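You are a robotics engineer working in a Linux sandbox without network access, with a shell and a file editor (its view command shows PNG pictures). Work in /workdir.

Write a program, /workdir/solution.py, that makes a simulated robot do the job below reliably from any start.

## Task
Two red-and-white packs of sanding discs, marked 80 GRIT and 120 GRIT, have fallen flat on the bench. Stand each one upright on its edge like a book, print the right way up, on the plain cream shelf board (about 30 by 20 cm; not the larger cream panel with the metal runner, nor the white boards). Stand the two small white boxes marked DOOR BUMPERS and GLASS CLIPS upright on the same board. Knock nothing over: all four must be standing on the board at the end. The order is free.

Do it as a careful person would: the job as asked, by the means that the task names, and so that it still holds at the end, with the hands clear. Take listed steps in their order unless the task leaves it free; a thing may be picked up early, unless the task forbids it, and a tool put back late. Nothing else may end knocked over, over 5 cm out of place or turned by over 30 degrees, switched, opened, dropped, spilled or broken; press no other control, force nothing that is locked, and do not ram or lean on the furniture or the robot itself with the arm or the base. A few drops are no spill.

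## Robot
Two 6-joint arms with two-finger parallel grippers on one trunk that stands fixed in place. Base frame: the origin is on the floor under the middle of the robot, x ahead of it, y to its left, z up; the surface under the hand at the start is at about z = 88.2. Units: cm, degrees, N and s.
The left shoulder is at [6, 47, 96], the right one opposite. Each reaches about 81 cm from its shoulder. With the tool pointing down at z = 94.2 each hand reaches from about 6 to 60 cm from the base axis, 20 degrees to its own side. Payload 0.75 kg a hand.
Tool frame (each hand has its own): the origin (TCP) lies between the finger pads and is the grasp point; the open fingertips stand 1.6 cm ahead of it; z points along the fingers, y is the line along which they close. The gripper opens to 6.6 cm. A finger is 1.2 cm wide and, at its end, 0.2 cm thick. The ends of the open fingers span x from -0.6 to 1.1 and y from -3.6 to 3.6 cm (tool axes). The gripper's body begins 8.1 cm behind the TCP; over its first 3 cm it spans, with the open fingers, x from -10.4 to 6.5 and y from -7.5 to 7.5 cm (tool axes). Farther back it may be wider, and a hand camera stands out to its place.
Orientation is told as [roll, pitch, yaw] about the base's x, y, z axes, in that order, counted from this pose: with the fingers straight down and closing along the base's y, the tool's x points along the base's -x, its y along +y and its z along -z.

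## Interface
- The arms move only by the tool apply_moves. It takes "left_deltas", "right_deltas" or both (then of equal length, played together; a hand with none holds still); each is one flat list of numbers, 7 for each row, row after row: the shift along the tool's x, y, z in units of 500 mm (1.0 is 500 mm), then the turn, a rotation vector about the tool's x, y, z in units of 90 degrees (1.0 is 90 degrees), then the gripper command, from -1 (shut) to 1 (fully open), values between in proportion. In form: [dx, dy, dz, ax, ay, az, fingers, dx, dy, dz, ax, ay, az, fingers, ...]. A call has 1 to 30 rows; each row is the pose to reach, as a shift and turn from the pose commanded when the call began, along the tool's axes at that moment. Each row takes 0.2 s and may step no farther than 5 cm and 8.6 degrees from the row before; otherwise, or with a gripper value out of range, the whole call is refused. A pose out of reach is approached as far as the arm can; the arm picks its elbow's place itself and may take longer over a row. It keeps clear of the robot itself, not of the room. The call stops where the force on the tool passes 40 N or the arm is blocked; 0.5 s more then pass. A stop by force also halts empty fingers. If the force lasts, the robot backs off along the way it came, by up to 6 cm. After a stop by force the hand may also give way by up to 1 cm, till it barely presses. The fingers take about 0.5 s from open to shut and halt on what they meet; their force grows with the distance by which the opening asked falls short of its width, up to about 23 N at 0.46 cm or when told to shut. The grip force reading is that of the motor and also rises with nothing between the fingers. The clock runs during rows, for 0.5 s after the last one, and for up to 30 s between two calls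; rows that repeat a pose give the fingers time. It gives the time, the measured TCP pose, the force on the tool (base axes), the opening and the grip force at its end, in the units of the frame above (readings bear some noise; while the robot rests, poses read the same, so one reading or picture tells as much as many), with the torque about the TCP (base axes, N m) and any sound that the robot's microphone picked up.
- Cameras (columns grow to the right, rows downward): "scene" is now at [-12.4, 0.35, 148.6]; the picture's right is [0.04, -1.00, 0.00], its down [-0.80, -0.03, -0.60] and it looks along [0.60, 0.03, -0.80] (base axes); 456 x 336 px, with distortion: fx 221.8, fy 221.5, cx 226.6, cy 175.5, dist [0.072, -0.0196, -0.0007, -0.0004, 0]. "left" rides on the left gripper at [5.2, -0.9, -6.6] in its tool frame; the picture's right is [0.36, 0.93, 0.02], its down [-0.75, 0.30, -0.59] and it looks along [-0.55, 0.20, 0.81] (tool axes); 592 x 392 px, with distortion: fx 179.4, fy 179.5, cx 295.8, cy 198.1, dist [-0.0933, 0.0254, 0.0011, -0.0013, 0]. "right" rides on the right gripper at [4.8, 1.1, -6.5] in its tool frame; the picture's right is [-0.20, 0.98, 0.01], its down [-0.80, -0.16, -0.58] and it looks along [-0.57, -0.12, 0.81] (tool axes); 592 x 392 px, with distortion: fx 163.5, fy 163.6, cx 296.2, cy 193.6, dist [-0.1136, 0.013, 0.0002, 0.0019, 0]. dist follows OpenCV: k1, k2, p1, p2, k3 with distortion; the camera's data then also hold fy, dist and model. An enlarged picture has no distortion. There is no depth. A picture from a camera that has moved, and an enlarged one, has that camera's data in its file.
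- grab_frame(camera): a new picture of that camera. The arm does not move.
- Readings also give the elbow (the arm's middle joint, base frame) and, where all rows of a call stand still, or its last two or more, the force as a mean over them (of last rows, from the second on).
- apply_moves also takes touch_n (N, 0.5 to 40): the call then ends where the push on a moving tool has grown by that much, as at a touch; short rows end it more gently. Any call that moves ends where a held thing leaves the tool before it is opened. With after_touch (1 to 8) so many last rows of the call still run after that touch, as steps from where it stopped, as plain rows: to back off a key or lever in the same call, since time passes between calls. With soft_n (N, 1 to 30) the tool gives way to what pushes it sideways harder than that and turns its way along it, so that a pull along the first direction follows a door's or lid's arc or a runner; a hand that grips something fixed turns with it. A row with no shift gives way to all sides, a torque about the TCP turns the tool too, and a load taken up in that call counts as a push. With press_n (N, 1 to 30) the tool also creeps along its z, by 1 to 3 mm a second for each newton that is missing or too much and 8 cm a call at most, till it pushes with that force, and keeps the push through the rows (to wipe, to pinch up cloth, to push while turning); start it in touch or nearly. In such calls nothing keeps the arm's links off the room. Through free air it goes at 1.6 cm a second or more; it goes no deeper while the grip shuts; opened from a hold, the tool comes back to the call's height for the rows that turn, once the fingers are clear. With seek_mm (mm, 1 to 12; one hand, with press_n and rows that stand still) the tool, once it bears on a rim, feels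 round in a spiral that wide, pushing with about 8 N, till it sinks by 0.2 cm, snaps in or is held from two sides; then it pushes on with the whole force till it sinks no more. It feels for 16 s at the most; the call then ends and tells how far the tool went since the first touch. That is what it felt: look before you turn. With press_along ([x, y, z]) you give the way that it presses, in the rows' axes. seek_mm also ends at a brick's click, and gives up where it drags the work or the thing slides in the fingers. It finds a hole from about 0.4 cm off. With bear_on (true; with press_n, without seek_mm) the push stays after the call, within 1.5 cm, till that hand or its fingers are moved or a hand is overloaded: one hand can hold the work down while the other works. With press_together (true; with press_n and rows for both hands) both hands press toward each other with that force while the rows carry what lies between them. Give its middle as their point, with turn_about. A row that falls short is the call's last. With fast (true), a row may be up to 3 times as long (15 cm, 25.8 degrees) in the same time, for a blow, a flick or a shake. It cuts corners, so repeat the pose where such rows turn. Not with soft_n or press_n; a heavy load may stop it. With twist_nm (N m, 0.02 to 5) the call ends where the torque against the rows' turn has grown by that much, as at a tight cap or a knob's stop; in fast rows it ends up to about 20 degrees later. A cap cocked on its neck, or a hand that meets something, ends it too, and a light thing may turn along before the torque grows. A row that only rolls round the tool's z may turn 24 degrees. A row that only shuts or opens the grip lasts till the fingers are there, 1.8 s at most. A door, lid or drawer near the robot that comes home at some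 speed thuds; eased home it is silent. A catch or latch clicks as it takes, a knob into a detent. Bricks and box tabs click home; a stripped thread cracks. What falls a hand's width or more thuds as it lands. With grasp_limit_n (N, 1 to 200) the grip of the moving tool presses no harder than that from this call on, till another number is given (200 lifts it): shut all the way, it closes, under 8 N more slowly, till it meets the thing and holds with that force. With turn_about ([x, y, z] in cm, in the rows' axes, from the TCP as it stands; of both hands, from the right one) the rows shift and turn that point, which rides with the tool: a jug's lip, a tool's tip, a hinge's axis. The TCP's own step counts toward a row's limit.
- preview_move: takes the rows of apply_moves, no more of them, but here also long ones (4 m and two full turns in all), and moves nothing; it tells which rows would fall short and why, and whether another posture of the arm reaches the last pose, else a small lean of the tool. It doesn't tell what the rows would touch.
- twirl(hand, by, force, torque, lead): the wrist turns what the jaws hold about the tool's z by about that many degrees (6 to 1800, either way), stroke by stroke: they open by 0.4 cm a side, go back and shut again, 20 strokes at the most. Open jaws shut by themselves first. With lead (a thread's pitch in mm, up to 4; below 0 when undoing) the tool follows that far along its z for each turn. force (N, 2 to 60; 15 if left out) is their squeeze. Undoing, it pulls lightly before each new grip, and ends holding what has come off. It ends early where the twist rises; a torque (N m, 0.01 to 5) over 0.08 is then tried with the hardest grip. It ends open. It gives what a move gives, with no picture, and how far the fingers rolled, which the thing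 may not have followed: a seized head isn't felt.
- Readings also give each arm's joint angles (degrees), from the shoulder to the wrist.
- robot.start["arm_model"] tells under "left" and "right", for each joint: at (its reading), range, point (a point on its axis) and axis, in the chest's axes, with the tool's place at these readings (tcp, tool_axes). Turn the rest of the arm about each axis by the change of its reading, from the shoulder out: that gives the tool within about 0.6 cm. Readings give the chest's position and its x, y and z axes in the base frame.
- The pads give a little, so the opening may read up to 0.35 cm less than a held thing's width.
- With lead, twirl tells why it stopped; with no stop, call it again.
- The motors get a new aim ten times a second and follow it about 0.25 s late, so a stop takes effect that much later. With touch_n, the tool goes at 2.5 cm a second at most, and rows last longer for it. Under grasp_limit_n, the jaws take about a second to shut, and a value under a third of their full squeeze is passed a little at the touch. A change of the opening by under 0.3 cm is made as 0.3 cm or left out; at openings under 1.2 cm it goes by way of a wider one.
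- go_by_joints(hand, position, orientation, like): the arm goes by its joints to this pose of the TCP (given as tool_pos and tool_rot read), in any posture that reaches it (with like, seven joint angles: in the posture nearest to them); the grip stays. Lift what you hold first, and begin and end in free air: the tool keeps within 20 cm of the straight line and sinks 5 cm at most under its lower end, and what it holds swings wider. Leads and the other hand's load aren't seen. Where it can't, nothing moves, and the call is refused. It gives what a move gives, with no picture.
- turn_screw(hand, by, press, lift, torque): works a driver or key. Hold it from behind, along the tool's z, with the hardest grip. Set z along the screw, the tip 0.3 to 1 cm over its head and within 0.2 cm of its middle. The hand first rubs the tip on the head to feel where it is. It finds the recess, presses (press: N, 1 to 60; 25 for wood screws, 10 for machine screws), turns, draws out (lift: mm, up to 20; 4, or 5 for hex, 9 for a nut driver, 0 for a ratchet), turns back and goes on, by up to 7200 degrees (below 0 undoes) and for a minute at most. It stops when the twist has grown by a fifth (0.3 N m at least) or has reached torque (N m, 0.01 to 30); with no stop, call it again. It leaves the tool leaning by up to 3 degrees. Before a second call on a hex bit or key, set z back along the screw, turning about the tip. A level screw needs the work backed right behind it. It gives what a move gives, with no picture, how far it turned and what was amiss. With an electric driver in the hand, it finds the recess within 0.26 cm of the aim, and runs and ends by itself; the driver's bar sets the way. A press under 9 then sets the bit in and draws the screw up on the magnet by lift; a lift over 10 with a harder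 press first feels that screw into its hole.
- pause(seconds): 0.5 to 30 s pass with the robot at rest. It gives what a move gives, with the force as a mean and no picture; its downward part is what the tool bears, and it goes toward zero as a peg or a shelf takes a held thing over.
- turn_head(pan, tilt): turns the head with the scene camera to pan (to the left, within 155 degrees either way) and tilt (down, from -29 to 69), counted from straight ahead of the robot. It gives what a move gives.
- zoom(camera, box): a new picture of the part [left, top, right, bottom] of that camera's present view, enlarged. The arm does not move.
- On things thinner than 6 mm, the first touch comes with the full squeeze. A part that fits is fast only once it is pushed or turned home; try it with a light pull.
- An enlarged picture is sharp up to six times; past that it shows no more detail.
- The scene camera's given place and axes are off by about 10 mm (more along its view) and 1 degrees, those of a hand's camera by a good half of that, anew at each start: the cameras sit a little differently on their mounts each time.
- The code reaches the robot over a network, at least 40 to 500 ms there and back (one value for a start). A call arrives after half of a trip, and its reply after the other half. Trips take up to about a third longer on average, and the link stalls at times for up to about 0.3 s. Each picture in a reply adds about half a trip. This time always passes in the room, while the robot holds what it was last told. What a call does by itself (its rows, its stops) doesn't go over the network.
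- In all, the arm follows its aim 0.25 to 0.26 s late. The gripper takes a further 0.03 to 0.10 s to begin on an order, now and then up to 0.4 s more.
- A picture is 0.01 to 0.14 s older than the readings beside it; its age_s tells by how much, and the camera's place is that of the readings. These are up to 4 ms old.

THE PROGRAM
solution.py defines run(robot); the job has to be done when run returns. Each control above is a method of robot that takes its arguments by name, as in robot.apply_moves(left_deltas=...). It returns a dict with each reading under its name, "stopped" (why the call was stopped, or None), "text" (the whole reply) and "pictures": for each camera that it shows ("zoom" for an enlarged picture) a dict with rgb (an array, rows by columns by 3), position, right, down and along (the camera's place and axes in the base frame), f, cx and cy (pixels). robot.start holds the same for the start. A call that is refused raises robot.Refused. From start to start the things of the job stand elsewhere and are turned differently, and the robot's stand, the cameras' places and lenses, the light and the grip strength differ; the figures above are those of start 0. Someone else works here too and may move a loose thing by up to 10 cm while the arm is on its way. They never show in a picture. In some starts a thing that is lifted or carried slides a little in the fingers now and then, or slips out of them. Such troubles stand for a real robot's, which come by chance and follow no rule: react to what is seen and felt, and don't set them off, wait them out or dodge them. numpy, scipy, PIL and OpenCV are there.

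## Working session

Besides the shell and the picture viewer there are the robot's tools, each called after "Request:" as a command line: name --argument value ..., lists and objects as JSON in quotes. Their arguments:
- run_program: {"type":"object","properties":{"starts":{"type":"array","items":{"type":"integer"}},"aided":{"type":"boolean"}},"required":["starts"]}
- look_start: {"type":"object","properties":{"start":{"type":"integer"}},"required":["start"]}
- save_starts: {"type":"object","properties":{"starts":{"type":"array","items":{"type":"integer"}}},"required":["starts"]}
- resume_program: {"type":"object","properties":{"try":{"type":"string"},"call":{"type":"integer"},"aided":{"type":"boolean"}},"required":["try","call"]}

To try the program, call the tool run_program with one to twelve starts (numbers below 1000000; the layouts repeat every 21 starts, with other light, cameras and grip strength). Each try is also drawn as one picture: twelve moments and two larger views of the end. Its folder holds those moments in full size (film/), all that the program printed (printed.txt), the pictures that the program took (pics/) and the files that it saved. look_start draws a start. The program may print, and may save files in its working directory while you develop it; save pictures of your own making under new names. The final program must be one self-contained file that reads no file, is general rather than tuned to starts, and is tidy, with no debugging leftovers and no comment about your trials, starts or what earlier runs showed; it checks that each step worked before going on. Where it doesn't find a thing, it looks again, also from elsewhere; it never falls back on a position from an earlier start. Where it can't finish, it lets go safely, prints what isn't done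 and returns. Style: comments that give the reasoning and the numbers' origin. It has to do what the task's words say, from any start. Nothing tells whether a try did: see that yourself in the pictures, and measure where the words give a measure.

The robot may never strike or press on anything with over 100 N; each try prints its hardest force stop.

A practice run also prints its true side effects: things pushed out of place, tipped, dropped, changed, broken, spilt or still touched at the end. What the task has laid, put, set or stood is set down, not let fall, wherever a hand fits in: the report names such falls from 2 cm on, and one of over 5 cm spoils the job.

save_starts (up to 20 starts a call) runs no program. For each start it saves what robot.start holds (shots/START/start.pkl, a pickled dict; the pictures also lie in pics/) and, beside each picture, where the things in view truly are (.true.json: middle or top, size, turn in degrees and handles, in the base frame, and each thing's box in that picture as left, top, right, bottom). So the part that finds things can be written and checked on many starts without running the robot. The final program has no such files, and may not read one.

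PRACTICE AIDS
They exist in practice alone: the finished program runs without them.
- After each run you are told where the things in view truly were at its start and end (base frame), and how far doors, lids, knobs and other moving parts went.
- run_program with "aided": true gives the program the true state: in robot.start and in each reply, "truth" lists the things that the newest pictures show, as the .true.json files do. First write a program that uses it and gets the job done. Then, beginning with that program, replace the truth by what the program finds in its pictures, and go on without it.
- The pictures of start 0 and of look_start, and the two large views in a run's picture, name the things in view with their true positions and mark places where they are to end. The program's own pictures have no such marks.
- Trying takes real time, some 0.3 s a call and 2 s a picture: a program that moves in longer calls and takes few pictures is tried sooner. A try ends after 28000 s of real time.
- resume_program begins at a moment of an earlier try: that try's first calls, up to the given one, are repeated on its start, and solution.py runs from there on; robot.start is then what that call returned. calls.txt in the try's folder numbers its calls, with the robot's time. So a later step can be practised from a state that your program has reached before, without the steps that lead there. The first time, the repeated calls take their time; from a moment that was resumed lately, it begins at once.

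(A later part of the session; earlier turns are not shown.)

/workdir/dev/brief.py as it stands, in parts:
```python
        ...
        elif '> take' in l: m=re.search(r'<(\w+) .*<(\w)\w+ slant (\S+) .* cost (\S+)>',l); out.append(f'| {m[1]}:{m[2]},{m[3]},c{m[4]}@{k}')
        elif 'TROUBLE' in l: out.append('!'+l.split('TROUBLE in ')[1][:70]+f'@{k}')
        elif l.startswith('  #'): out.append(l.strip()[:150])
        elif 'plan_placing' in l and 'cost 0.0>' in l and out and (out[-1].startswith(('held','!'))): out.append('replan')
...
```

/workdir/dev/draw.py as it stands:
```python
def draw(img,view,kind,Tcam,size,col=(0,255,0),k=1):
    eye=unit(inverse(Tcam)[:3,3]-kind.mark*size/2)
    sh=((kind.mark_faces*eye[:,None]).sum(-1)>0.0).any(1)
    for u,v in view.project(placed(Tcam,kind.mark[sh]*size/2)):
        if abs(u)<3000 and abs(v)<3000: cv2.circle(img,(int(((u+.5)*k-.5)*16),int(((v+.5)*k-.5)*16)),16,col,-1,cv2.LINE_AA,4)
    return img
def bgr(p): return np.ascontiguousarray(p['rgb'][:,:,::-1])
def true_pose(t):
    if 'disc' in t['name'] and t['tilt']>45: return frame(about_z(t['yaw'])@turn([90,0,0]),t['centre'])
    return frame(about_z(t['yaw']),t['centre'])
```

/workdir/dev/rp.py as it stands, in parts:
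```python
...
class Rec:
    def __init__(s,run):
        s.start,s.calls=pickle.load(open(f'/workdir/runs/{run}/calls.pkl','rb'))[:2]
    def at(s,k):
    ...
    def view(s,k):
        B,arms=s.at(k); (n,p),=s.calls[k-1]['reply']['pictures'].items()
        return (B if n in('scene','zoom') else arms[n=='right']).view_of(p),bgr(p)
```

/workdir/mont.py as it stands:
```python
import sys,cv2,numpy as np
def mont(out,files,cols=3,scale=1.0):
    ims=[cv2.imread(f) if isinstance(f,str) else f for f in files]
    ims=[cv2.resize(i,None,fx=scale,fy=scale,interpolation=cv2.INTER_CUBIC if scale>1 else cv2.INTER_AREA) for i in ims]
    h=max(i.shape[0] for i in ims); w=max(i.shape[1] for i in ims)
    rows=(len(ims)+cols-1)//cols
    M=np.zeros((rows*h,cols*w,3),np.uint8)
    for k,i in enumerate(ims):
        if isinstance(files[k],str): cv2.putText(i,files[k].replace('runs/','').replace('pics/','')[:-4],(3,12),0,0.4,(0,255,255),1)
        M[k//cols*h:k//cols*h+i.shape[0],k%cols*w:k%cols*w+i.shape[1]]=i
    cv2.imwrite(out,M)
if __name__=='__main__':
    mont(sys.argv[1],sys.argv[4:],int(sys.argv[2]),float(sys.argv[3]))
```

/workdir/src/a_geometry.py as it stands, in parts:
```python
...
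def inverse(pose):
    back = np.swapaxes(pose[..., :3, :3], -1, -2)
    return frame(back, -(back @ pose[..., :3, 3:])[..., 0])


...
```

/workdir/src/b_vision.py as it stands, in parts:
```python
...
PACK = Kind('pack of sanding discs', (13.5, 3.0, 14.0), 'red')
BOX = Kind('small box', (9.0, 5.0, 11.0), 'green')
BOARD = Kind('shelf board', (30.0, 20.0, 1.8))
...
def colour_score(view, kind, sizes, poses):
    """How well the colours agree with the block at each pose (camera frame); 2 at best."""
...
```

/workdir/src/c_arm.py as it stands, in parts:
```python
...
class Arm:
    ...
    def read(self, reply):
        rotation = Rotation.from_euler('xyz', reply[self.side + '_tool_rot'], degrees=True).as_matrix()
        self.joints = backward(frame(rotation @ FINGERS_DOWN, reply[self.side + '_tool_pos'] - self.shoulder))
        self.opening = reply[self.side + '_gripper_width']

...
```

```bash
cd /workdir && sed -i "s/elif l.startswith('  #'): out.append(l.strip()\[:150\])/elif l.startswith('  #'): out.append(re.sub(r'apply_moves |stopped in |the force on the tool passed its limit at | .the readings are.*measured one','',l.strip())[:130])/; s/elif 'TROUBLE' in l:/elif 'TROUBLE in play stopped' in l: pass\n        elif 'TROUBLE' in l:/" dev/brief.py
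cat > dev/fits.py <<'EOF'
# python3 dev/fits.py cols scale run:call ...   draws prior (red) and fit (green)
exec(open('/workdir/dev/rp.py').read())
K={k.name:k for k in(PACK,BOX,BOARD)}; ims=[]; Rs={}
for a in sys.argv[3:]:
    run,ks=a.split(':'); run=run.replace('_','_start'); R=Rec(run); F=pickle.load(open(f'/workdir/runs/{run}/calls.pkl','rb'))[2]
    for k in map(int,ks.split(',')):
        v,im=R.view(k); txt=f'{run} {k}'
        im[v.clear<.5]=im[v.clear<.5]*.7+(75,0,0)
        for n,hand,kind,size,pose,sig,axes,(p,sup) in F:
            if n==k:
                draw(im,v,K[kind],inverse(v.pose)@pose,size,(0,0,255)); draw(im,v,K[kind],inverse(v.pose)@p,size)
                txt+=f' s{sup:.2f} c{colour_score(v,K[kind],size,(inverse(v.pose)@p)[None])[0]:.2f}'
        cv2.putText(im,txt,(3,14),0,.5,(0,255,255),1); ims.append(im)
mont('/workdir/v/p.png',ims,int(sys.argv[1]),float(sys.argv[2]))
EOF
python3 dev/fits.py 3 0.85 012_2:14,15,17 012_8:14,78 012_5:14,15,211 012_9:174; sed -n '/^\[154\]/,/^\[170\]/p' runs/012_start9/log.txt | cut -c1-170;  sed -n '/^\[14\]/,/^\[50\]/p' runs/012_start11/log.txt | grep -v "scene" | cut -c1-150
```

```text
[154]   fit_near scene small look_at/follow support 0.91 [-0. -0.  0.] [ 0.  -0.   0.1]
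[154]   plan_placing (<left slant -14 tip [0.   1.88] pitch 26 cost 1.5>, [41.91 15.57 94.07] yaw 177.6 up [-0. -0.  1.], arr(35, 4, 4))
[154] > take  <pack  [34.75 34.79 86.78] yaw -87.8 up [-0.  1. -0.]> <left slant -14 tip [0.   1.88] pitch 26 cost 1.5>
[157]   fit_near hand pack  sight/g support 0.96 [0.03 0.17 0.19] [ 0.4  0.5 -0.2]
[158]   fit_near scene pack  look_at/sight support 0.93 [-0.01  0.01 -0.  ] [-0.   0.  -0.1]
[159]   move [-0.03 -0.07  0.1 ] [-0.6  0.2  0.1] F [-1.7, -2.3, 7.6] w 6.58 q [-83.   3. 148.  68.  74. -53.]
[160]   fit_near hand pack  sight/g support 0.91 [ 0.01 -0.05 -0.  ] [ 0.1  0.3 -0.3]
[161]   fit_near scene pack  look_at/sight support 0.90 [-0.01  0.01 -0.  ] [-0.  0. -0.]
[162]   step_to [-0.   -0.03 -0.08] [-0.1 -0.1 -0.2] F [-2.3, -2.1, 7.0] w 6.58 z 88.23
[163]   step_to [ 0.06 -0.05  0.03] [-0.  -0.1  0.2] F [-1.2, -3.6, 8.1] w 6.58 z 87.82
[164]   step_to [-0.08 -0.01 -0.17] [-0.   0.3  0.1] F [-0.8, -5.4, 2.5] w 6.58 z 87.10
[165]   step_to [-0.38 -0.15  0.29] [ 0.1  0.2 -0.3] F [-24.6, -4.1, 20.9] w 6.54 z 87.03
  # 166 apply_moves stopped in row 3 (left hand): the force on the tool passed its limit at 48 N (the readings are from after the stop); the commanded pose is now the mea
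[166] TROUBLE in play stopped in row 3 (left hand): the force on the tool passed its limit at 48 N (the readings are from after the stop); the commanded pose is now the m
[167]   grip F [-3.5, -0.3, 1.5] w 6.57
[168]   move [ 0.14 -0.17  0.18] [-0.6 -0.2  0.2] F [1.8, 0.8, -12.7] w 6.58 q [-83.   3. 148.  69.  74. -53.]
[172]   fit_near scene shelf look_at/follow support 0.99 [ 0.  0. -0.] [ 0.  0. -0.]
[173]   fit_near scene pack  look_at/follow support 0.98 [ 0.  0. -0.] [ 0. -0.  0.]
[174]   fit_near scene pack  look_at/follow support 0.73 [-0. -0.  0.] [ 0.  -0.  -0.1]
[175]   fit_near scene small look_at/follow support 0.97 [ 0. -0.  0.] [-0. -0.  0.]
[176]   fit_near scene small look_at/follow support 0.87 [-0.  0.  0.] [ 0. -0. -0.]
[176]   plan_placing (<left slant -21 tip [0.   2.88] pitch 19 cost 1.4>, [41.92 15.58 94.06] yaw 177.6 up [-0. -0.  1.], arr(35, 4, 4))
[176] > take  <pack  [34.75 34.79 86.78] yaw -87.8 up [-0.  1. -0.]> <left slant -21 tip [0.   2.88] pitch 19 cost 1.4>
[179]   fit_near hand pack  sight/g support 0.98 [-0.07  0.01 -0.09] [0.3 0.4 0.2]
[180]   fit_near scene pack  look_at/sight support 0.93 [-0.02  0.   -0.  ] [-0.  0.  0.]
[181]   move [-0.03 -0.03  0.08] [-0.4  0.3 -0.1] F [-3.0, 8.8, 5.4] w 6.58 q [-85.  12. 143.  65.  83. -59.]
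[182]   fit_near hand pack  sight/g support 0.86 [-0.04 -0.04  0.01] [-0.1  0.5 -0.4]
[183]   fit_near scene pack  look_at/sight support 0.95 [ 0.01  0.01 -0.  ] [-0.  0. -0.]
[184]   step_to [ 0.04 -0.01 -0.12] [0.1 0.1 0.3] F [-2.0, -3.1, 6.8] w 6.58 z 88.12
[185]   step_to [ 0.02 -0.01 -0.12] [-0.2  0.2 -0.2] F [-1.7, -4.2, 3.2] w 6.58 z 87.72
[186]   step_to [-0.04 -0.11  0.02] [-0.4  0.1 -0.3] F [-1.9, -4.2, 6.7] w 6.58 z 87.46
  # 187 apply_moves stopped in row 3 (left hand): the force on the tool passed its limit at 40 N (the readings are from after the stop); the commanded pose is now the mea
[187] TROUBLE in play stopped in row 3 (left hand): the force on the tool passed its limit at 40 N (the readings are from after the stop); the commanded pose is now the m
[188]   grip F [-5.0, -0.1, 4.3] w 6.53
[189]   move [ 0.13 -0.19  0.09] [-0.9 -0.   0.5] F [2.2, 2.2, -11.2] w 6.58 q [-85.  12. 142.  65.  83. -59.]
[193]   fit_near scene shelf look_at/follow support 0.99 [ 0. -0. -0.] [-0.  0.  0.]
[194]   fit_near scene pack  look_at/follow support 0.97 [-0.  0. -0.] [ 0. -0. -0.]
[195]   fit_near scene pack  look_at/follow support 0.71 [-0.  0.  0.] [0. 0. 0.]
[196]   fit_near scene small look_at/follow support 0.97 [-0. -0.  0.] [ 0.  -0.  -0.1]
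[197]   fit_near scene small look_at/follow support 0.88 [-0.01 -0.    0.  ] [0. 0. 0.]
[197]   plan_placing (<left slant -14 tip [0.   2.88] pitch 19 cost 1.4>, [41.92 15.57 94.06] yaw 177.6 up [-0. -0.  1.], arr(35, 4, 4))
[197] > take  <pack  [34.75 34.79 86.78] yaw -87.8 up [-0.  1. -0.]> <left slant -14 tip [0.   2.88] pitch 19 cost 1.4>
[200]   fit_near hand pack  sight/g support 0.97 [ 0.02  0.06 -0.09] [0.1 0.2 0.1]
[201]   fit_near scene pack  look_at/sight support 0.97 [-0.    0.01 -0.  ] [-0.  0. -0.]
[202]   move [-0.06 -0.17  0.04] [-0.5  0.2  0.2] F [-2.4, -0.5, 6.4] w 6.58 q [-87.   8. 149.  70.  79. -63.]
[203]   fit_near hand pack  sight/g support 0.82 [ 0.02 -0.03 -0.02] [ 0.1  0.3 -0.4]
[204]   fit_near scene pack  look_at/sight support 0.95 [ 0.01  0.01 -0.  ] [-0.   0.  -0.1]
[205]   step_to [ 0.03 -0.14 -0.03] [-0.2 -0.1 -0.1] F [-2.2, -3.1, 6.3] w 6.58 z 88.25
[206]   step_to [ 0.04 -0.06 -0.02] [-0.2  0.  -0.1] F [-1.5, -3.0, 7.0] w 6.58 z 87.86
[207]   step_to [-0.03  0.07 -0.01] [-0.2 -0.1 -0.1] F [-1.8, -3.9, 7.1] w 6.58 z 87.46
  # 208 apply_moves stopped in row 4 (left hand): the force on the tool passed its limit at 49 N (the readings are from after the stop); the commanded pose is now the mea
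[208] TROUBLE in play stopped in row 4 (left hand): the force on the tool passed its limit at 49 N (the readings are from after the stop); the commanded pose is now the m
[209]   grip F [-5.3, 0.3, 5.2] w 6.53
[210]   move [ 0.12 -0.22  0.09] [-0.7 -0.1  0.2] F [2.7, 2.1, -12.6] w 6.58 q [-86.   8. 149.  71.  79. -63.]
[214]   fit_near scene shelf look_at/follow support 0.99 [-0. -0. -0.] [0. 0. 0.]
[215]   fit_near scene pack  look_at/follow support 0.96 [ 0.  0. -0.] [ 0. -0.  0.]
[216]   fit_near scene pack  look_at/follow support 0.73 [ 0.01 -0.   -0.  ] [ 0. -0. -0.]
[217]   fit_near scene small look_at/follow support 0.97 [0. 0. 0.] [-0. -0.  0.]
[218]   fit_near scene small look_at/follow support 0.85 [-0. -0.  0.] [ 0. -0. -0.]
[218]   plan_placing (<left slant -14 tip [0.   2.88] pitch 19 cost 1.3>, [41.91 15.57 94.06] yaw 177.6 up [-0. -0.  1.], arr(35, 4, 4))
[218] > take  <pack  [34.75 34.79 86.77] yaw -87.7 up [-0.  1. -0.]> <left slant -14 tip [0.   2.88] pitch 19 cost 1.3>
[221]   fit_near hand pack  sight/g support 0.94 [-0.04  0.   -0.08] [0.1 0.2 0.1]
[222]   fit_near scene pack  look_at/sight support 0.96 [-0.    0.01 -0.  ] [-0.   0.  -0.1]
[223]   move [ 0.01 -0.15  0.12] [-0.6  0.   0. ] F [-3.1, -2.7, 7.0] w 6.58 q [-87.   8. 149.  71.  79. -63.]
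[224]   fit_near hand pack  sight/g support 0.81 [-0.01 -0.01 -0.  ] [-0.1  0.5 -0.1]
[225]   fit_near scene pack  look_at/sight support 0.93 [ 0.    0.01 -0.  ] [-0.   0.  -0.1]
[226]   step_to [-0.01 -0.08 -0.05] [-0.2 -0.   0.1] F [-1.4, -3.5, 7.8] w 6.58 z 88.23
[227]   step_to [ 0.01 -0.03 -0.05] [-0.1  0.   0.1] F [-2.6, -2.4, 6.5] w 6.58 z 87.83
[228]   step_to [-0.12 -0.08  0.04] [-0.1 -0.1  0.1] F [-2.0, -3.6, 7.6] w 6.58 z 87.50
  # 229 apply_moves stopped in row 4 (left hand): the force on the tool passed its limit at 49 N (the readings are from after the stop); the commanded pose is now the mea
[229] TROUBLE in play stopped in row 4 (left hand): the force on the tool passed its limit at 49 N (the readings are from after the stop); the commanded pose is now the m
[230]   grip F [-5.3, 2.2, 2.8] w 6.59
[231]   move [ 0.07 -0.25  0.18] [-0.8 -0.1  0.5] F [2.0, 1.3, -11.4] w 6.58 q [-86.   8. 149.  70.  79. -63.]
[235]   fit_near scene shelf look_at/follow support 0.99 [-0.  0. -0.] [ 0. -0.  0.]
[236]   fit_near scene pack  look_at/follow support 0.96 [ 0.  0. -0.] [ 0. -0. -0.]
[237]   fit_near scene pack  look_at/follow support 0.73 [-0.01  0.    0.  ] [ 0. -0.  0.]
[238]   fit_near scene small look_at/follow support 0.99 [-0. -0.  0.] [ 0. -0. -0.]
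[239]   fit_near scene small look_at/follow support 0.87 [-0.  0.  0.] [ 0. -0.  0.]
[239]   plan_placing (<left slant 56 tip [0.   0.11] pitch 90 cost 1.8>, [46.26  4.58 92.28] yaw -92.4 up [-0.  0.  1.], arr(25, 4, 4))
[239] > take  <small [67.   21.8  90.51] yaw 23.7 up [0.   0.01 1.  ]> <left slant 56 tip [0.   0.11] pitch 90 cost 1.8>
[241]   fit_near hand small sight/g support 0.98 [-0.05  0.06 -0.03] [-0.2 -0.8  0.2]
[242]   fit_near scene small look_at/sight support 0.00 [-0. -0.  0.] [ 0. -0. -0.]
[243]   move [-0.09  0.03  0.18] [-0.2  0.2  0. ] F [-17.0, 13.3, -0.1] w 6.58 q [-43.  40.  63.  58.  65. -87.]
[244]   fit_near hand small sight/g support 0.00 [-0.  0.  0.] [0. 0. 0.]
[245]   fit_near scene small look_at/sight support 0.00 [-0. -0.  0.] [ 0. -0. -0.]
[245] TROUBLE in sight it has been moved
[248]   fit_near scene shelf look_at/follow support 0.99 [ 0.  0. -0.] [ 0.  0. -0.]
[249]   fit_near scene pack  look_at/follow support 0.96 [ 0. -0. -0.] [0. 0. 0.]
[250]   fit_near scene pack  look_at/follow support 0.73 [ 0. -0. -0.] [ 0. -0.  0.]
[251]   fit_near scene small look_at/follow support 0.97 [0. 0. 0.] [-0. -0.  0.]
[252]   fit_near scene small look_at/follow support 0.89 [-0.  0.  0.] [0. 0. 0.]
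[252]   plan_placing (<left slant 56 tip [0.   0.11] pitch 90 cost 1.7>, [46.26  4.58 92.28] yaw -92.4 up [-0.  0.  1.], arr(39, 4, 4))
[252] > take  <small [67.   21.8  90.52] yaw 23.7 up [0.   0.01 1.  ]> <left slant 56 tip [0.   0.11] pitch 90 cost 1.7>
[254]   fit_near hand small sight/g support 0.95 [ 0.03 -0.02 -0.06] [-0.1 -0.3  0.1]
[255]   fit_near scene small look_at/sight support 0.00 [-0. -0.  0.] [-0.  0. -0.]
[256]   move [ 0.02 -0.14  0.25] [-0.6  0.1  0.2] F [-13.6, 11.1, 1.0] w 6.58 q [-43.  40.  63.  58.  65. -88.]
[257]   fit_near hand small sight/g support 0.00 [0. 0. 0.] [-0.  0. -0.]
[258]   fit_near scene small look_at/sight support 0.00 [-0. -0.  0.] [-0.  0. -0.]
[258] TROUBLE in sight it has been moved
[261]   fit_near scene shelf look_at/follow support 0.99 [ 0.  0. -0.] [ 0. -0. -0.]
[262]   fit_near scene pack  look_at/follow support 0.98 [ 0.  0. -0.] [ 0. -0.  0.]
[263]   fit_near scene pack  look_at/follow support 0.75 [-0.  0.  0.] [ 0.  0. -0.]
[264]   fit_near scene small look_at/follow support 0.97 [ 0. -0.  0.] [ 0. -0.  0.]
[265]   fit_near scene small look_at/follow support 0.90 [-0.01 -0.    0.  ] [0. 0. 0.]
[265]   plan_placing (<left slant 56 tip [0.   0.11] pitch 90 cost 1.7>, [46.26  4.58 92.28] yaw -92.4 up [-0.  0.  1.], arr(31, 4, 4))
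[265] > take  <small [66.99 21.79 90.52] yaw 23.7 up [0.   0.01 1.  ]> <left slant 56 tip [0.   0.11] pitch 90 cost 1.7>
[267]   fit_near hand small sight/g support 0.98 [0.13 0.06 0.06] [-0.3 -0.3  0.2]
[268]   fit_near scene small look_at/sight support 0.00 [-0. -0.  0.] [ 0. -0.  0.]
[269]   move [-0.04 -0.11  0.26] [-0.4 -0.1  0. ] F [-16.7, 13.3, -0.8] w 6.58 q [-43.  40.  63.  58.  65. -88.]
[270]   fit_near hand small sight/g support 0.00 [0. 0. 0.] [0. 0. 0.]
[271]   fit_near scene small look_at/sight support 0.00 [-0. -0.  0.] [ 0. -0.  0.]
[271] TROUBLE in sight it has been moved
[274]   fit_near scene shelf look_at/follow support 0.99 [-0. -0. -0.] [0. 0. 0.]
[275]   fit_near scene pack  look_at/follow support 0.96 [ 0.  0. -0.] [ 0. -0.  0.]
[276]   fit_near scene pack  look_at/follow support 0.74 [ 0.01  0.   -0.  ] [ 0. -0.  0.]
[277]   fit_near scene small look_at/follow support 0.98 [-0.  0.  0.] [ 0. -0. -0.]
[278]   fit_near scene small look_at/follow support 0.88 [-0. -0.  0.] [0.  0.  0.1]
[278]   plan_placing (<left slant 56 tip [0.   0.11] pitch 90 cost 1.7>, [46.26  4.58 92.28] yaw -92.4 up [-0.  0.  1.], arr(35, 4, 4))
[278] > take  <small [66.99 21.79 90.52] yaw 23.8 up [0.   0.01 1.  ]> <left slant 56 tip [0.   0.11] pitch 90 cost 1.7>
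[280]   fit_near hand small sight/g support 0.97 [-0.02 -0.06  0.  ] [-0.3 -0.5 -0.1]
[281]   fit_near scene small look_at/sight support 0.00 [-0. -0.  0.] [ 0. -0.  0.]
[282]   move [-0.05  0.03  0.13] [-0.3  0.1  0. ] F [-15.1, 13.5, -0.2] w 6.58 q [-43.  40.  64.  58.  65. -88.]
[283]   fit_near hand small sight/g support 0.00 [0. 0. 0.] [-0. -0. -0.]
[284]   fit_near scene small look_at/sight support 0.00 [-0. -0.  0.] [ 0. -0.  0.]
[284] TROUBLE in sight it has been moved
[287]   fit_near scene shelf look_at/follow support 0.99 [-0.  0.  0.] [ 0. -0. -0.]
[288]   fit_near scene pack  look_at/follow support 0.96 [ 0.  0. -0.] [-0. -0. -0.]
[289]   fit_near scene pack  look_at/follow support 0.71 [-0.  0. -0.] [ 0. -0.  0.]
[290]   fit_near scene small look_at/follow support 0.97 [-0. -0.  0.] [-0. -0. -0.]
[291]   fit_near scene small look_at/follow support 0.87 [-0. -0.  0.] [ 0.  -0.   0.1]
[291]   plan_placing (<left slant -14 tip [0.   1.88] pitch 26 cost 1.5>, [41.92 15.57 94.06] yaw 177.6 up [-0. -0.  1.], arr(35, 4, 4))
[291] > take  <pack  [34.76 34.8  86.77] yaw -87.7 up [-0.  1. -0.]> <left slant -14 tip [0.   1.88] pitch 26 cost 1.5>
[294]   fit_near hand pack  sight/g support 0.98 [ 0.09 -0.06  0.11] [ 0.1  0.5 -0. ]
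[295]   fit_near scene pack  look_at/sight support 0.93 [-0.    0.01 -0.  ] [-0.   0.  -0.1]
[296]   move [-0.08 -0.07  0.12] [-0.6  0.3  0.4] F [-3.3, -1.7, 7.2] w 6.58 q [-83.   3. 148.  68.  74. -53.]
[297]   fit_near hand pack  sight/g support 0.87 [-0.01 -0.06 -0.02] [-0.1  0.1 -0.4]
[298]   fit_near scene pack  look_at/sight support 0.95 [-0.    0.01 -0.  ] [-0.   0.  -0.1]
[299]   step_to [0.   0.07 0.04] [ 0.1  0.1 -0.4] F [-2.2, -2.2, 7.5] w 6.58 z 88.33
[300]   step_to [ 0.01 -0.08 -0.17] [ 0.  -0.  -0.3] F [-2.6, -2.6, 7.2] w 6.58 z 87.61
[301]   step_to [-0.03 -0.04 -0.04] [0.1 0.1 0.1] F [-2.7, -0.6, 6.9] w 6.58 z 87.22
[302]   step_to [-0.38 -0.21  0.17] [ 0.2  0.1 -0.3] F [-24.5, -3.3, 21.7] w 6.51 z 86.91
  # 303 apply_moves stopped in row 3 (left hand): the force on the tool passed its limit at 53 N (the readings are from after the stop); the commanded pose is now the mea
[303] TROUBLE in play stopped in row 3 (left hand): the force on the tool passed its limit at 53 N (the readings are from after the stop); the commanded pose is now the m
[304]   grip F [-2.7, 3.8, -1.2] w 6.58
[305]   move [ 0.12 -0.23  0.25] [-0.8 -0.4  0.5] F [2.4, 0.8, -11.8] w 6.58 q [-83.   3. 148.  68.  75. -54.]
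[309]   fit_near scene shelf look_at/follow support 0.98 [-0.  0.  0.] [ 0. -0.  0.]
[310]   fit_near scene pack  look_at/follow support 0.98 [ 0. -0. -0.] [-0. -0. -0.]
[311]   fit_near scene pack  look_at/follow support 0.76 [-0.  0. -0.] [ 0. -0. -0.]
[312]   fit_near scene small look_at/follow support 0.97 [-0.  0.  0.] [-0. -0.  0.]
[313]   fit_near scene small look_at/follow support 0.86 [0. 0. 0.] [ 0.   0.  -0.2]
[313]   plan_placing (<left slant -14 tip [0.   2.88] pitch 19 cost 1.4>, [41.91 15.57 94.06] yaw 177.6 up [-0. -0.  1.], arr(35, 4, 4))
[313] > take  <pack  [34.76 34.8  86.76] yaw -87.8 up [-0.  1. -0.]> <left slant -14 tip [0.   2.88] pitch 19 cost 1.4>
[316]   fit_near hand pack  sight/g support 0.93 [-0.12  0.03 -0.06] [0.1 0.6 0.4]
[317]   fit_near scene pack  look_at/sight support 0.96 [-0.01  0.01 -0.  ] [-0.  0. -0.]
[318]   move [ 0.03 -0.1   0.13] [-0.5  0.3  0.1] F [-3.4, 1.4, 6.8] w 6.58 q [-87.   8. 149.  70.  79. -62.]
[319]   fit_near hand pack  sight/g support 0.86 [ 0.06 -0.02 -0.05] [ 0.   0.3 -0.3]
< truncated lines 157-206 >
... 0. -0. -0.]
[376]   fit_near scene small look_at/follow support 0.86 [-0. -0.  0.] [0. 0. 0.]
[376]   plan_placing (<left slant 56 tip [0.   0.11] pitch 89 cost 1.8>, [46.26  4.58 92.28] yaw -92.4 up [-0.  0.  1.], arr(25, 4, 4))
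[376] > take  <small [66.98 21.79 90.53] yaw 23.8 up [0.   0.01 1.  ]> <left slant 56 tip [0.   0.11] pitch 89 cost 1.8>
[378]   fit_near hand small sight/g support 0.99 [-0.01  0.06 -0.08] [-0.2 -0.6 -0.1]
[379]   fit_near scene small look_at/sight support 0.00 [-0. -0.  0.] [0. 0. 0.]
[380]   move [-0.07 -0.09  0.03] [-0.2  0.3  0.1] F [-16.6, 13.7, 0.7] w 6.58 q [-43.  40.  63.  58.  65. -87.]
[381]   fit_near hand small sight/g support 0.00 [0. 0. 0.] [-0. -0.  0.]
[382]   fit_near scene small look_at/sight support 0.00 [-0. -0.  0.] [0. 0. 0.]
[382] TROUBLE in sight it has been moved
[385]   fit_near scene shelf look_at/follow support 0.99 [ 0.  0. -0.] [-0. -0.  0.]
[386]   fit_near scene pack  look_at/follow support 0.96 [ 0.  0. -0.] [ 0. -0. -0.]
[387]   fit_near scene pack  look_at/follow support 0.77 [ 0.01 -0.   -0.  ] [ 0. -0.  0.]
[388]   fit_near scene small look_at/follow support 0.98 [-0. -0.  0.] [-0. -0.  0.]
[389]   fit_near scene small look_at/follow support 0.88 [-0. -0.  0.] [0.  0.  0.2]
[389]   plan_placing (<left slant 56 tip [0.   0.11] pitch 89 cost 1.7>, [46.26  4.58 92.28] yaw -92.4 up [-0.  0.  1.], arr(30, 4, 4))
[389] > take  <small [66.98 21.79 90.53] yaw 24.0 up [0.   0.01 1.  ]> <left slant 56 tip [0.   0.11] pitch 89 cost 1.7>
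[391]   fit_near hand small sight/g support 0.95 [ 0.14 -0.07  0.14] [-0.5 -0.4 -0.3]
[392]   fit_near scene small look_at/sight support 0.00 [-0. -0.  0.] [ 0. -0. -0.]
[393]   move [-0.07 -0.03  0.07] [-0.4  0.3  0. ] F [-15.9, 14.1, -0.5] w 6.58 q [-43.  40.  63.  58.  65. -87.]
[394]   fit_near hand small sight/g support 0.00 [ 0. -0.  0.] [-0. -0. -0.]
[395]   fit_near scene small look_at/sight support 0.00 [-0. -0.  0.] [ 0. -0. -0.]
[395] TROUBLE in sight it has been moved
[398]   fit_near scene shelf look_at/follow support 0.99 [-0.  0. -0.] [ 0. -0.  0.]
[399]   fit_near scene pack  look_at/follow support 0.97 [ 0.  0. -0.] [ 0. -0.  0.]
[400]   fit_near scene pack  look_at/follow support 0.76 [ 0.  0. -0.] [ 0. -0. -0.]
[401]   fit_near scene small look_at/follow support 0.97 [-0. -0.  0.] [-0. -0. -0.]
[402]   fit_near scene small look_at/follow support 0.84 [-0.01  0.    0.  ] [ 0.   0.  -0.2]
[402]   plan_placing (<left slant 56 tip [0.   0.11] pitch 89 cost 1.7>, [46.26  4.58 92.28] yaw -92.4 up [-0.  0.  1.], arr(25, 4, 4))
[402] > take  <small [66.97 21.79 90.53] yaw 23.8 up [0.   0.01 1.  ]> <left slant 56 tip [0.   0.11] pitch 89 cost 1.7>
[404]   fit_near hand small sight/g support 0.99 [-0.01 -0.05 -0.08] [-0.4 -0.6  0.1]
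[405]   fit_near scene small look_at/sight support 0.00 [-0. -0.  0.] [-0. -0. -0.]
[406]   move [ 0.02 -0.05  0.12] [-0.5  0.   0.1] F [-15.8, 13.3, -0.4] w 6.58 q [-43.  40.  63.  58.  65. -88.]
[407]   fit_near hand small sight/g support 0.00 [-0. -0.  0.] [0. 0. 0.]
[408]   fit_near scene small look_at/sight support 0.00 [-0. -0.  0.] [-0. -0. -0.]
[408] TROUBLE in sight it has been moved
[411]   fit_near scene shelf look_at/follow support 0.99 [ 0. -0. -0.] [ 0.  0. -0.]
[412]   fit_near scene pack  look_at/follow support 0.98 [-0.  0. -0.] [ 0. -0.  0.]
[413]   fit_near scene pack  look_at/follow support 0.77 [-0.01  0.    0.  ] [0. 0. 0.]
[414]   fit_near scene small look_at/follow support 0.99 [0. 0. 0.] [-0. -0. -0.]
[415]   fit_near scene small look_at/follow support 0.84 [0.01 0.   0.  ] [ 0. -0. -0.]
[415]   plan_placing (<left slant 56 tip [0.   0.11] pitch 89 cost 1.7>, [46.27  4.58 92.28] yaw -92.4 up [-0.  0.  1.], arr(36, 4, 4))
[415] > take  <small [66.97 21.79 90.54] yaw 23.8 up [0.   0.01 1.  ]> <left slant 56 tip [0.   0.11] pitch 89 cost 1.7>
[417]   fit_near hand small sight/g support 0.98 [ 0.12 -0.14  0.1 ] [-0.4 -0.4  0.1]
[418]   fit_near scene small look_at/sight support 0.00 [-0. -0.  0.] [-0. -0.  0.]
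[419]   move [-0.1  -0.04  0.12] [-0.4  0.3  0.1] F [-14.2, 11.9, 0.2] w 6.58 q [-43.  40.  63.  58.  65. -87.]
[420]   fit_near hand small sight/g support 0.00 [-0. -0. -0.] [-0. -0. -0.]
[421]   fit_near scene small look_at/sight support 0.00 [-0. -0.  0.] [-0. -0.  0.]
[421] TROUBLE in sight it has been moved
[424]   fit_near scene shelf look_at/follow support 0.99 [-0.  0. -0.] [0. 0. 0.]
[425]   fit_near scene pack  look_at/follow support 0.97 [-0.  0.  0.] [ 0.  0. -0.]
[426]   fit_near scene pack  look_at/follow support 0.76 [0. 0. 0.] [ 0.  0. -0.]
[427]   fit_near scene small look_at/follow support 0.97 [-0.  0.  0.] [0. 0. 0.]
[428]   fit_near scene small look_at/follow support 0.88 [-0. -0.  0.] [ 0.  -0.   0.2]
[428]   plan_placing (<left slant -21 tip [0.   2.88] pitch 19 cost 1.5>, [45.27  9.42 94.05] yaw 87.6 up [ 0. -0.  1.], arr(52, 4, 4))
[428] > take  <pack  [34.76 34.8  86.76] yaw -87.8 up [-0.  1. -0.]> <left slant -21 tip [0.   2.88] pitch 19 cost 1.5>
[431]   fit_near hand pack  sight/g support 0.97 [-0.03 -0.01  0.04] [0.2 0.4 0.1]
[432]   fit_near scene pack  look_at/sight support 0.97 [-0.01  0.   -0.  ] [-0.  0.  0.]
[433]   move [ 0.06 -0.29  0.08] [-0.6  0.  -0. ] F [-2.1, -2.3, 7.4] w 6.58 q [-85.  12. 143.  66.  83. -59.]
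[434]   fit_near hand pack  sight/g support 0.85 [-0.   -0.07  0.  ] [ 0.   0.4 -0.2]
[435]   fit_near scene pack  look_at/sight support 0.92 [ 0.01  0.01 -0.  ] [-0.  0. -0.]
[436]   step_to [ 0.01  0.   -0.07] [-0.   0.4  0.1] F [3.2, -3.1, 5.3] w 6.58 z 88.55
[437]   step_to [ 0.02  0.01 -0.08] [0.1 0.4 0.2] F [-1.5, -3.7, 6.7] w 6.58 z 88.14
[438]   step_to [-0.02 -0.01 -0.02] [-0.4 -0.   0.2] F [-1.3, -3.6, 6.0] w 6.58 z 87.80
[439]   step_to [0.01 0.03 0.07] [ 0.1  0.1 -0.3] F [-0.8, -4.3, 7.5] w 6.58 z 87.49
  # 440 apply_moves stopped in row 3 (left hand): the force on the tool passed its limit at 41 N (the readings are from after the stop); the commanded pose is now the mea
[440] TROUBLE in play stopped in row 3 (left hand): the force on the tool passed its limit at 41 N (the readings are from after the stop); the commanded pose is now the m
[441]   grip F [-2.1, 0.5, 1.7] w 6.57
[442]   move [ 0.04 -0.26  0.13] [-0.6  0.1  0.2] F [1.9, 1.8, -11.4] w 6.58 q [-85.  12. 142.  65.  83. -59.]
[446]   fit_near scene shelf look_at/follow support 0.98 [-0.  0. -0.] [ 0. -0.  0.]
[447]   fit_near scene pack  look_at/follow support 0.97 [ 0.  0. -0.] [ 0. -0.  0.]
[448]   fit_near scene pack  look_at/follow support 0.75 [-0.  0.  0.] [ 0.  0. -0.]
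[449]   fit_near scene small look_at/follow support 0.97 [-0. -0.  0.] [-0.  0. -0.]
[450]   fit_near scene small look_at/follow support 0.87 [-0.    0.01  0.  ] [-0.  -0.  -0.1]
[450]   plan_placing (<left slant -21 tip [0.   2.88] pitch 19 cost 1.5>, [45.26  9.43 94.05] yaw 87.6 up [ 0. -0.  1.], arr(53, 4, 4))
[450] > take  <pack  [34.76 34.8  86.76] yaw -87.7 up [-0.  1. -0.]> <left slant -21 tip [0.   2.88] pitch 19 cost 1.5>
[453]   fit_near hand pack  sight/g support 0.97 [-0.02  0.09 -0.1 ] [0.1 0.3 0. ]
[454]   fit_near scene pack  look_at/sight support 0.95 [-0.01  0.   -0.  ] [-0.  0. -0.]
[455]   move [-0.06 -0.18  0.03] [-0.5  0.2 -0.1] F [-2.8, -0.6, 6.7] w 6.58 q [-85.  12. 143.  65.  83. -59.]
[456]   fit_near hand pack  sight/g support 0.82 [-0.02 -0.11 -0.  ] [-0.   0.2 -0.5]
[457]   fit_near scene pack  look_at/sight support 0.94 [ 0.01  0.01 -0.  ] [-0.   0.  -0.1]
[458]   step_to [ 0.1  -0.06 -0.02] [-0.5  0.2  0. ] F [-2.3, -3.8, 5.8] w 6.58 z 88.20
[459]   step_to [-0.02 -0.07 -0.15] [-0.   0.2  0. ] F [-1.6, -3.8, 7.2] w 6.58 z 87.67
[460]   step_to [-0.02 -0.07 -0.05] [ 0.1  0.3 -0.1] F [-1.0, -3.1, 5.5] w 6.58 z 87.37
  # 461 apply_moves stopped in row 3 (left hand): the force on the tool passed its limit at 41 N (the readings are from after the stop); the commanded pose is now the mea
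[461] TROUBLE in play stopped in row 3 (left hand): the force on the tool passed its limit at 41 N (the readings are from after the stop); the commanded pose is now the m
[462]   grip F [-5.9, 0.2, 4.0] w 6.53
[463]   move [ 0.05 -0.07  0.03] [-0.5  0.1  0.1] F [2.4, 0.9, -11.9] w 6.58 q [-85.  12. 143.  65.  83. -59.]
[467]   fit_near scene shelf look_at/follow support 0.99 [-0. -0.  0.] [ 0. -0.  0.]
[468]   fit_near scene pack  look_at/follow support 0.97 [ 0. -0. -0.] [ 0. -0. -0.]
[469]   fit_near scene pack  look_at/follow support 0.76 [-0. -0.  0.] [0. 0. 0.]
[470]   fit_near scene small look_at/follow support 0.99 [-0. -0.  0.] [ 0. -0.  0.]
[471]   fit_near scene small look_at/follow support 0.88 [-0. -0.  0.] [-0. -0. -0.]
[471]   plan_placing (<left slant -21 tip [0.   2.88] pitch 19 cost 1.5>, [45.26  9.43 94.05] yaw 87.6 up [ 0. -0.  1.], arr(53, 4, 4))
[471] > take  <pack  [34.77 34.8  86.76] yaw -87.8 up [-0.  1. -0.]> <left slant -21 tip [0.   2.88] pitch 19 cost 1.5>
[474]   fit_near hand pack  sight/g support 0.96 [-0.02  0.04 -0.11] [-0.1  0.4  0.1]
[475]   fit_near scene pack  look_at/sight support 0.92 [-0.02  0.01  0.  ] [-0.  0. -0.]
[476]   move [ 0.02 -0.21  0.09] [-0.9 -0.1  0.2] F [-1.9, -1.7, 7.1] w 6.58 q [-85.  12. 143.  65.  83. -60.]
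[477]   fit_near hand pack  sight/g support 0.85 [ 0.   -0.08 -0.01] [-0.1  0.4 -0.2]
[478]   fit_near scene pack  look_at/sight support 0.95 [ 0.01  0.01 -0.  ] [-0.  0.  0.]
[479]   step_to [ 0.03 -0.17  0.04] [-0.3  0.   0. ] F [-2.6, -2.0, 5.7] w 6.58 z 88.26
[480]   step_to [-0.05  0.08 -0.12] [-0.   0.1  0.1] F [-2.6, -1.5, 6.0] w 6.58 z 87.69
[481]   step_to [ 0.   -0.11  0.  ] [0.3 0.1 0. ] F [-1.7, -2.7, 6.2] w 6.58 z 87.42
  # 482 apply_moves stopped in row 3 (left hand): the force on the tool passed its limit at 52 N (the readings are from after the stop); the commanded pose is now the mea
[482] TROUBLE in play stopped in row 3 (left hand): the force on the tool passed its limit at 52 N (the readings are from after the stop); the commanded pose is now the m
[483]   grip F [-2.8, 0.4, 3.0] w 6.53
[484]   move [ 0.15 -0.12  0.02] [-0.7  0.1  0.6] F [2.3, 1.4, -12.1] w 6.58 q [-85.  12. 142.  65.  83. -59.]
[488]   fit_near scene shelf look_at/follow support 0.99 [ 0. -0. -0.] [ 0. -0.  0.]
[489]   fit_near scene pack  look_at/follow support 0.96 [ 0.  0. -0.] [-0.  0.  0.]
[490]   fit_near scene pack  look_at/follow support 0.75 [0. 0. 0.] [ 0. -0. -0.]
[491]   fit_near scene small look_at/follow support 0.98 [-0. -0.  0.] [-0. -0. -0.]
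[492]   fit_near scene small look_at/follow support 0.88 [-0.   -0.01  0.  ] [ 0.  -0.   0.2]
[492]   plan_placing (<left slant -21 tip [0.   2.88] pitch 19 cost 1.5>, [45.26  9.42 94.05] yaw 87.6 up [ 0. -0.  1.], arr(53, 4, 4))
[492] > take  <pack  [34.77 34.8  86.75] yaw -87.8 up [-0.  1. -0.]> <left slant -21 tip [0.   2.88] pitch 19 cost 1.5>
[495]   fit_near hand pack  sight/g support 0.97 [-0.05  0.03 -0.13] [0.1 0.5 0.1]
[496]   fit_near scene pack  look_at/sight support 0.97 [-0.01  0.01 -0.  ] [-0.  0.  0.]
[497]   move [ 0.07 -0.21  0.2 ] [-0.5  0.3  0.1] F [-2.5, -0.6, 6.8] w 6.58 q [-85.  12. 143.  65.  83. -58.]
[498]   fit_near hand pack  sight/g support 0.87 [-0.03 -0.05  0.  ] [ 0.2  0.4 -0.3]
[499]   fit_near scene pack  look_at/sight support 0.94 [ 0.    0.01 -0.  ] [-0.  0. -0.]
[500]   step_to [ 0.02  0.08 -0.14] [-0.  -0.2 -0. ] F [2.3, -1.8, 5.3] w 6.58 z 88.48
[501]   step_to [-0.04 -0.05 -0.05] [ 0.1 -0.  -0. ] F [-2.2, -4.1, 6.5] w 6.58 z 88.17
[502]   step_to [-0.01  0.01 -0.  ] [-0.4  0.   0. ] F [-1.3, -3.7, 6.0] w 6.58 z 87.81
[503]   step_to [ 0.05 -0.07 -0.06] [0. 0. 0.] F [-2.0, -1.6, 6.7] w 6.58 z 87.35
  # 504 apply_moves stopped in row 3 (left hand): the force on the tool passed its limit at 41 N (the readings are from after the stop); the commanded pose is now the mea
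[504] TROUBLE in play stopped in row 3 (left hand): the force on the tool passed its limit at 41 N (the readings are from after the stop); the commanded pose is now the m
[505]   grip F [-5.9, -0.1, 4.0] w 6.51
[506]   move [ 0.17 -0.22  0.03] [-0.5 -0.   0.3] F [2.4, 1.6, -11.5] w 6.58 q [-85.  12. 142.  65.  83. -59.]
[510]   fit_near scene shelf look_at/follow support 0.99 [-0.  0.  0.] [0. 0. 0.]
[511]   fit_near scene pack  look_at/follow support 0.97 [ 0. -0. -0.] [ 0. -0. -0.]
[512]   fit_near scene pack  look_at/follow support 0.76 [0.01 0.   0.  ] [ 0. -0. -0.]
[513]   fit_near scene small look_at/follow support 0.97 [-0. -0.  0.] [-0. -0. -0.]
[514]   fit_near scene small look_at/follow support 0.87 [0.   0.01 0.  ] [ 0.  -0.  -0.2]
real 924.2239098548889 cpu 73.642139864
[14]   fit_near hand small sight/g support 0.96 [-0.52  0.4  -1.41] [2.6 1.9 1.3]
[16]   move [-0.03  0.01  0.18] [-0.3 -0.2  0.2] F [-18.4, 17.6, -1.1] w 6.6 q [-45.  42.  62.  34.  44. -50.]
[17]   fit_near hand small sight/g support 0.94 [-0.11  0.04 -0.13] [ 0.2  0.9 -0.3]
[19]   step_to [ 0.04 -0.01  0.02] [-0.2  0.1  0.4] F [-17.6, 17.2, -0.8] w 6.6 z 93.21
[20]   grip F [-13.6, 14.0, 0.2] w 0.0
[22]   move [-0.15  0.13  0.01] [-0.1  0.4  0.3] F [-28.2, 24.2, -3.1] w 0.0 q [-41.  54.  40.  24.  51. -36.]
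  # 23 apply_moves stopped in row 6 (left hand): the force on the tool passed its limit at 40 N (the readings are from after the stop); the commanded 
[23] TROUBLE in play stopped in row 6 (left hand): the force on the tool passed its limit at 40 N (the readings are from after the stop); the commande
[26]   grip F [4.8, -0.2, 6.9] w 6.6
[35]   find True<small [65.97  2.99 93.62] yaw -113.6 up [-0.  0.  1.]>[ 8.74  4.91 10.62]
[35]   plan_placing (<right slant -70 tip [2.77 1.31] pitch 90 cost 8.3>, [39.85 -2.2  95.42] yaw 177.0 up [0. 0. 1.], arr(26, 4, 4))
[35] > take  <small [65.97  2.99 93.62] yaw -113.6 up [-0.  0.  1.]> <right slant -70 tip [2.77 1.31] pitch 90 cost 8.3>
[38]   fit_near hand small sight/g support 1.00 [-1.4  -0.04 -1.24] [-2.3 -0.2  0.4]
[40]   move [ 0.06 -0.03  0.25] [-0.3  0.1 -0. ] F [-22.8, -11.6, 1.9] w 6.6 q [ 29.  49.  56.  73.  36. -86.]
[41]   fit_near hand small sight/g support 0.00 [-0.04 -0.09 -0.09] [ 0.   0.  -0.2]
[43]   step_to [0.18 0.   0.17] [ 0.1 -0.5 -0.3] F [-11.1, -5.9, 3.2] w 6.6 z 96.93
[44]   step_to [ 0.17 -0.02  0.2 ] [ 0.9  0.8 -0.3] F [22.1, 12.4, -5.5] w 6.6 z 96.96
[45]   step_to [ 0.13 -0.16 -0.23] [-0.7  0.1 -0.1] F [26.5, 12.8, -5.5] w 6.6 z 96.53
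[46]   step_to [ 0.2  -0.17  0.53] [-0.4 -0.3 -0.1] F [-24.0, -14.6, 2.0] w 6.6 z 96.81
[47]   step_to [ 0.14 -0.01  0.19] [-0.4 -0.4 -0.1] F [-19.2, -11.8, 3.5] w 6.6 z 96.00
[48]   grip F [3.2, -0.1, 2.9] w 4.77
[49]   move [ 0.08 -0.02 -0.81] [-0.8  0.3  0.4] F [-1.0, -0.2, -10.7] w 4.77 q [ 31.  55.  40.  59.  39. -69.]
  # 50 apply_moves stopped in row 15 (right hand): the force on the tool passed its limit at 40 N (the readings are from after the stop); the commande
[50] TROUBLE in play stopped in row 15 (right hand): the force on the tool passed its limit at 40 N (the readings are from after the stop); the comman
```

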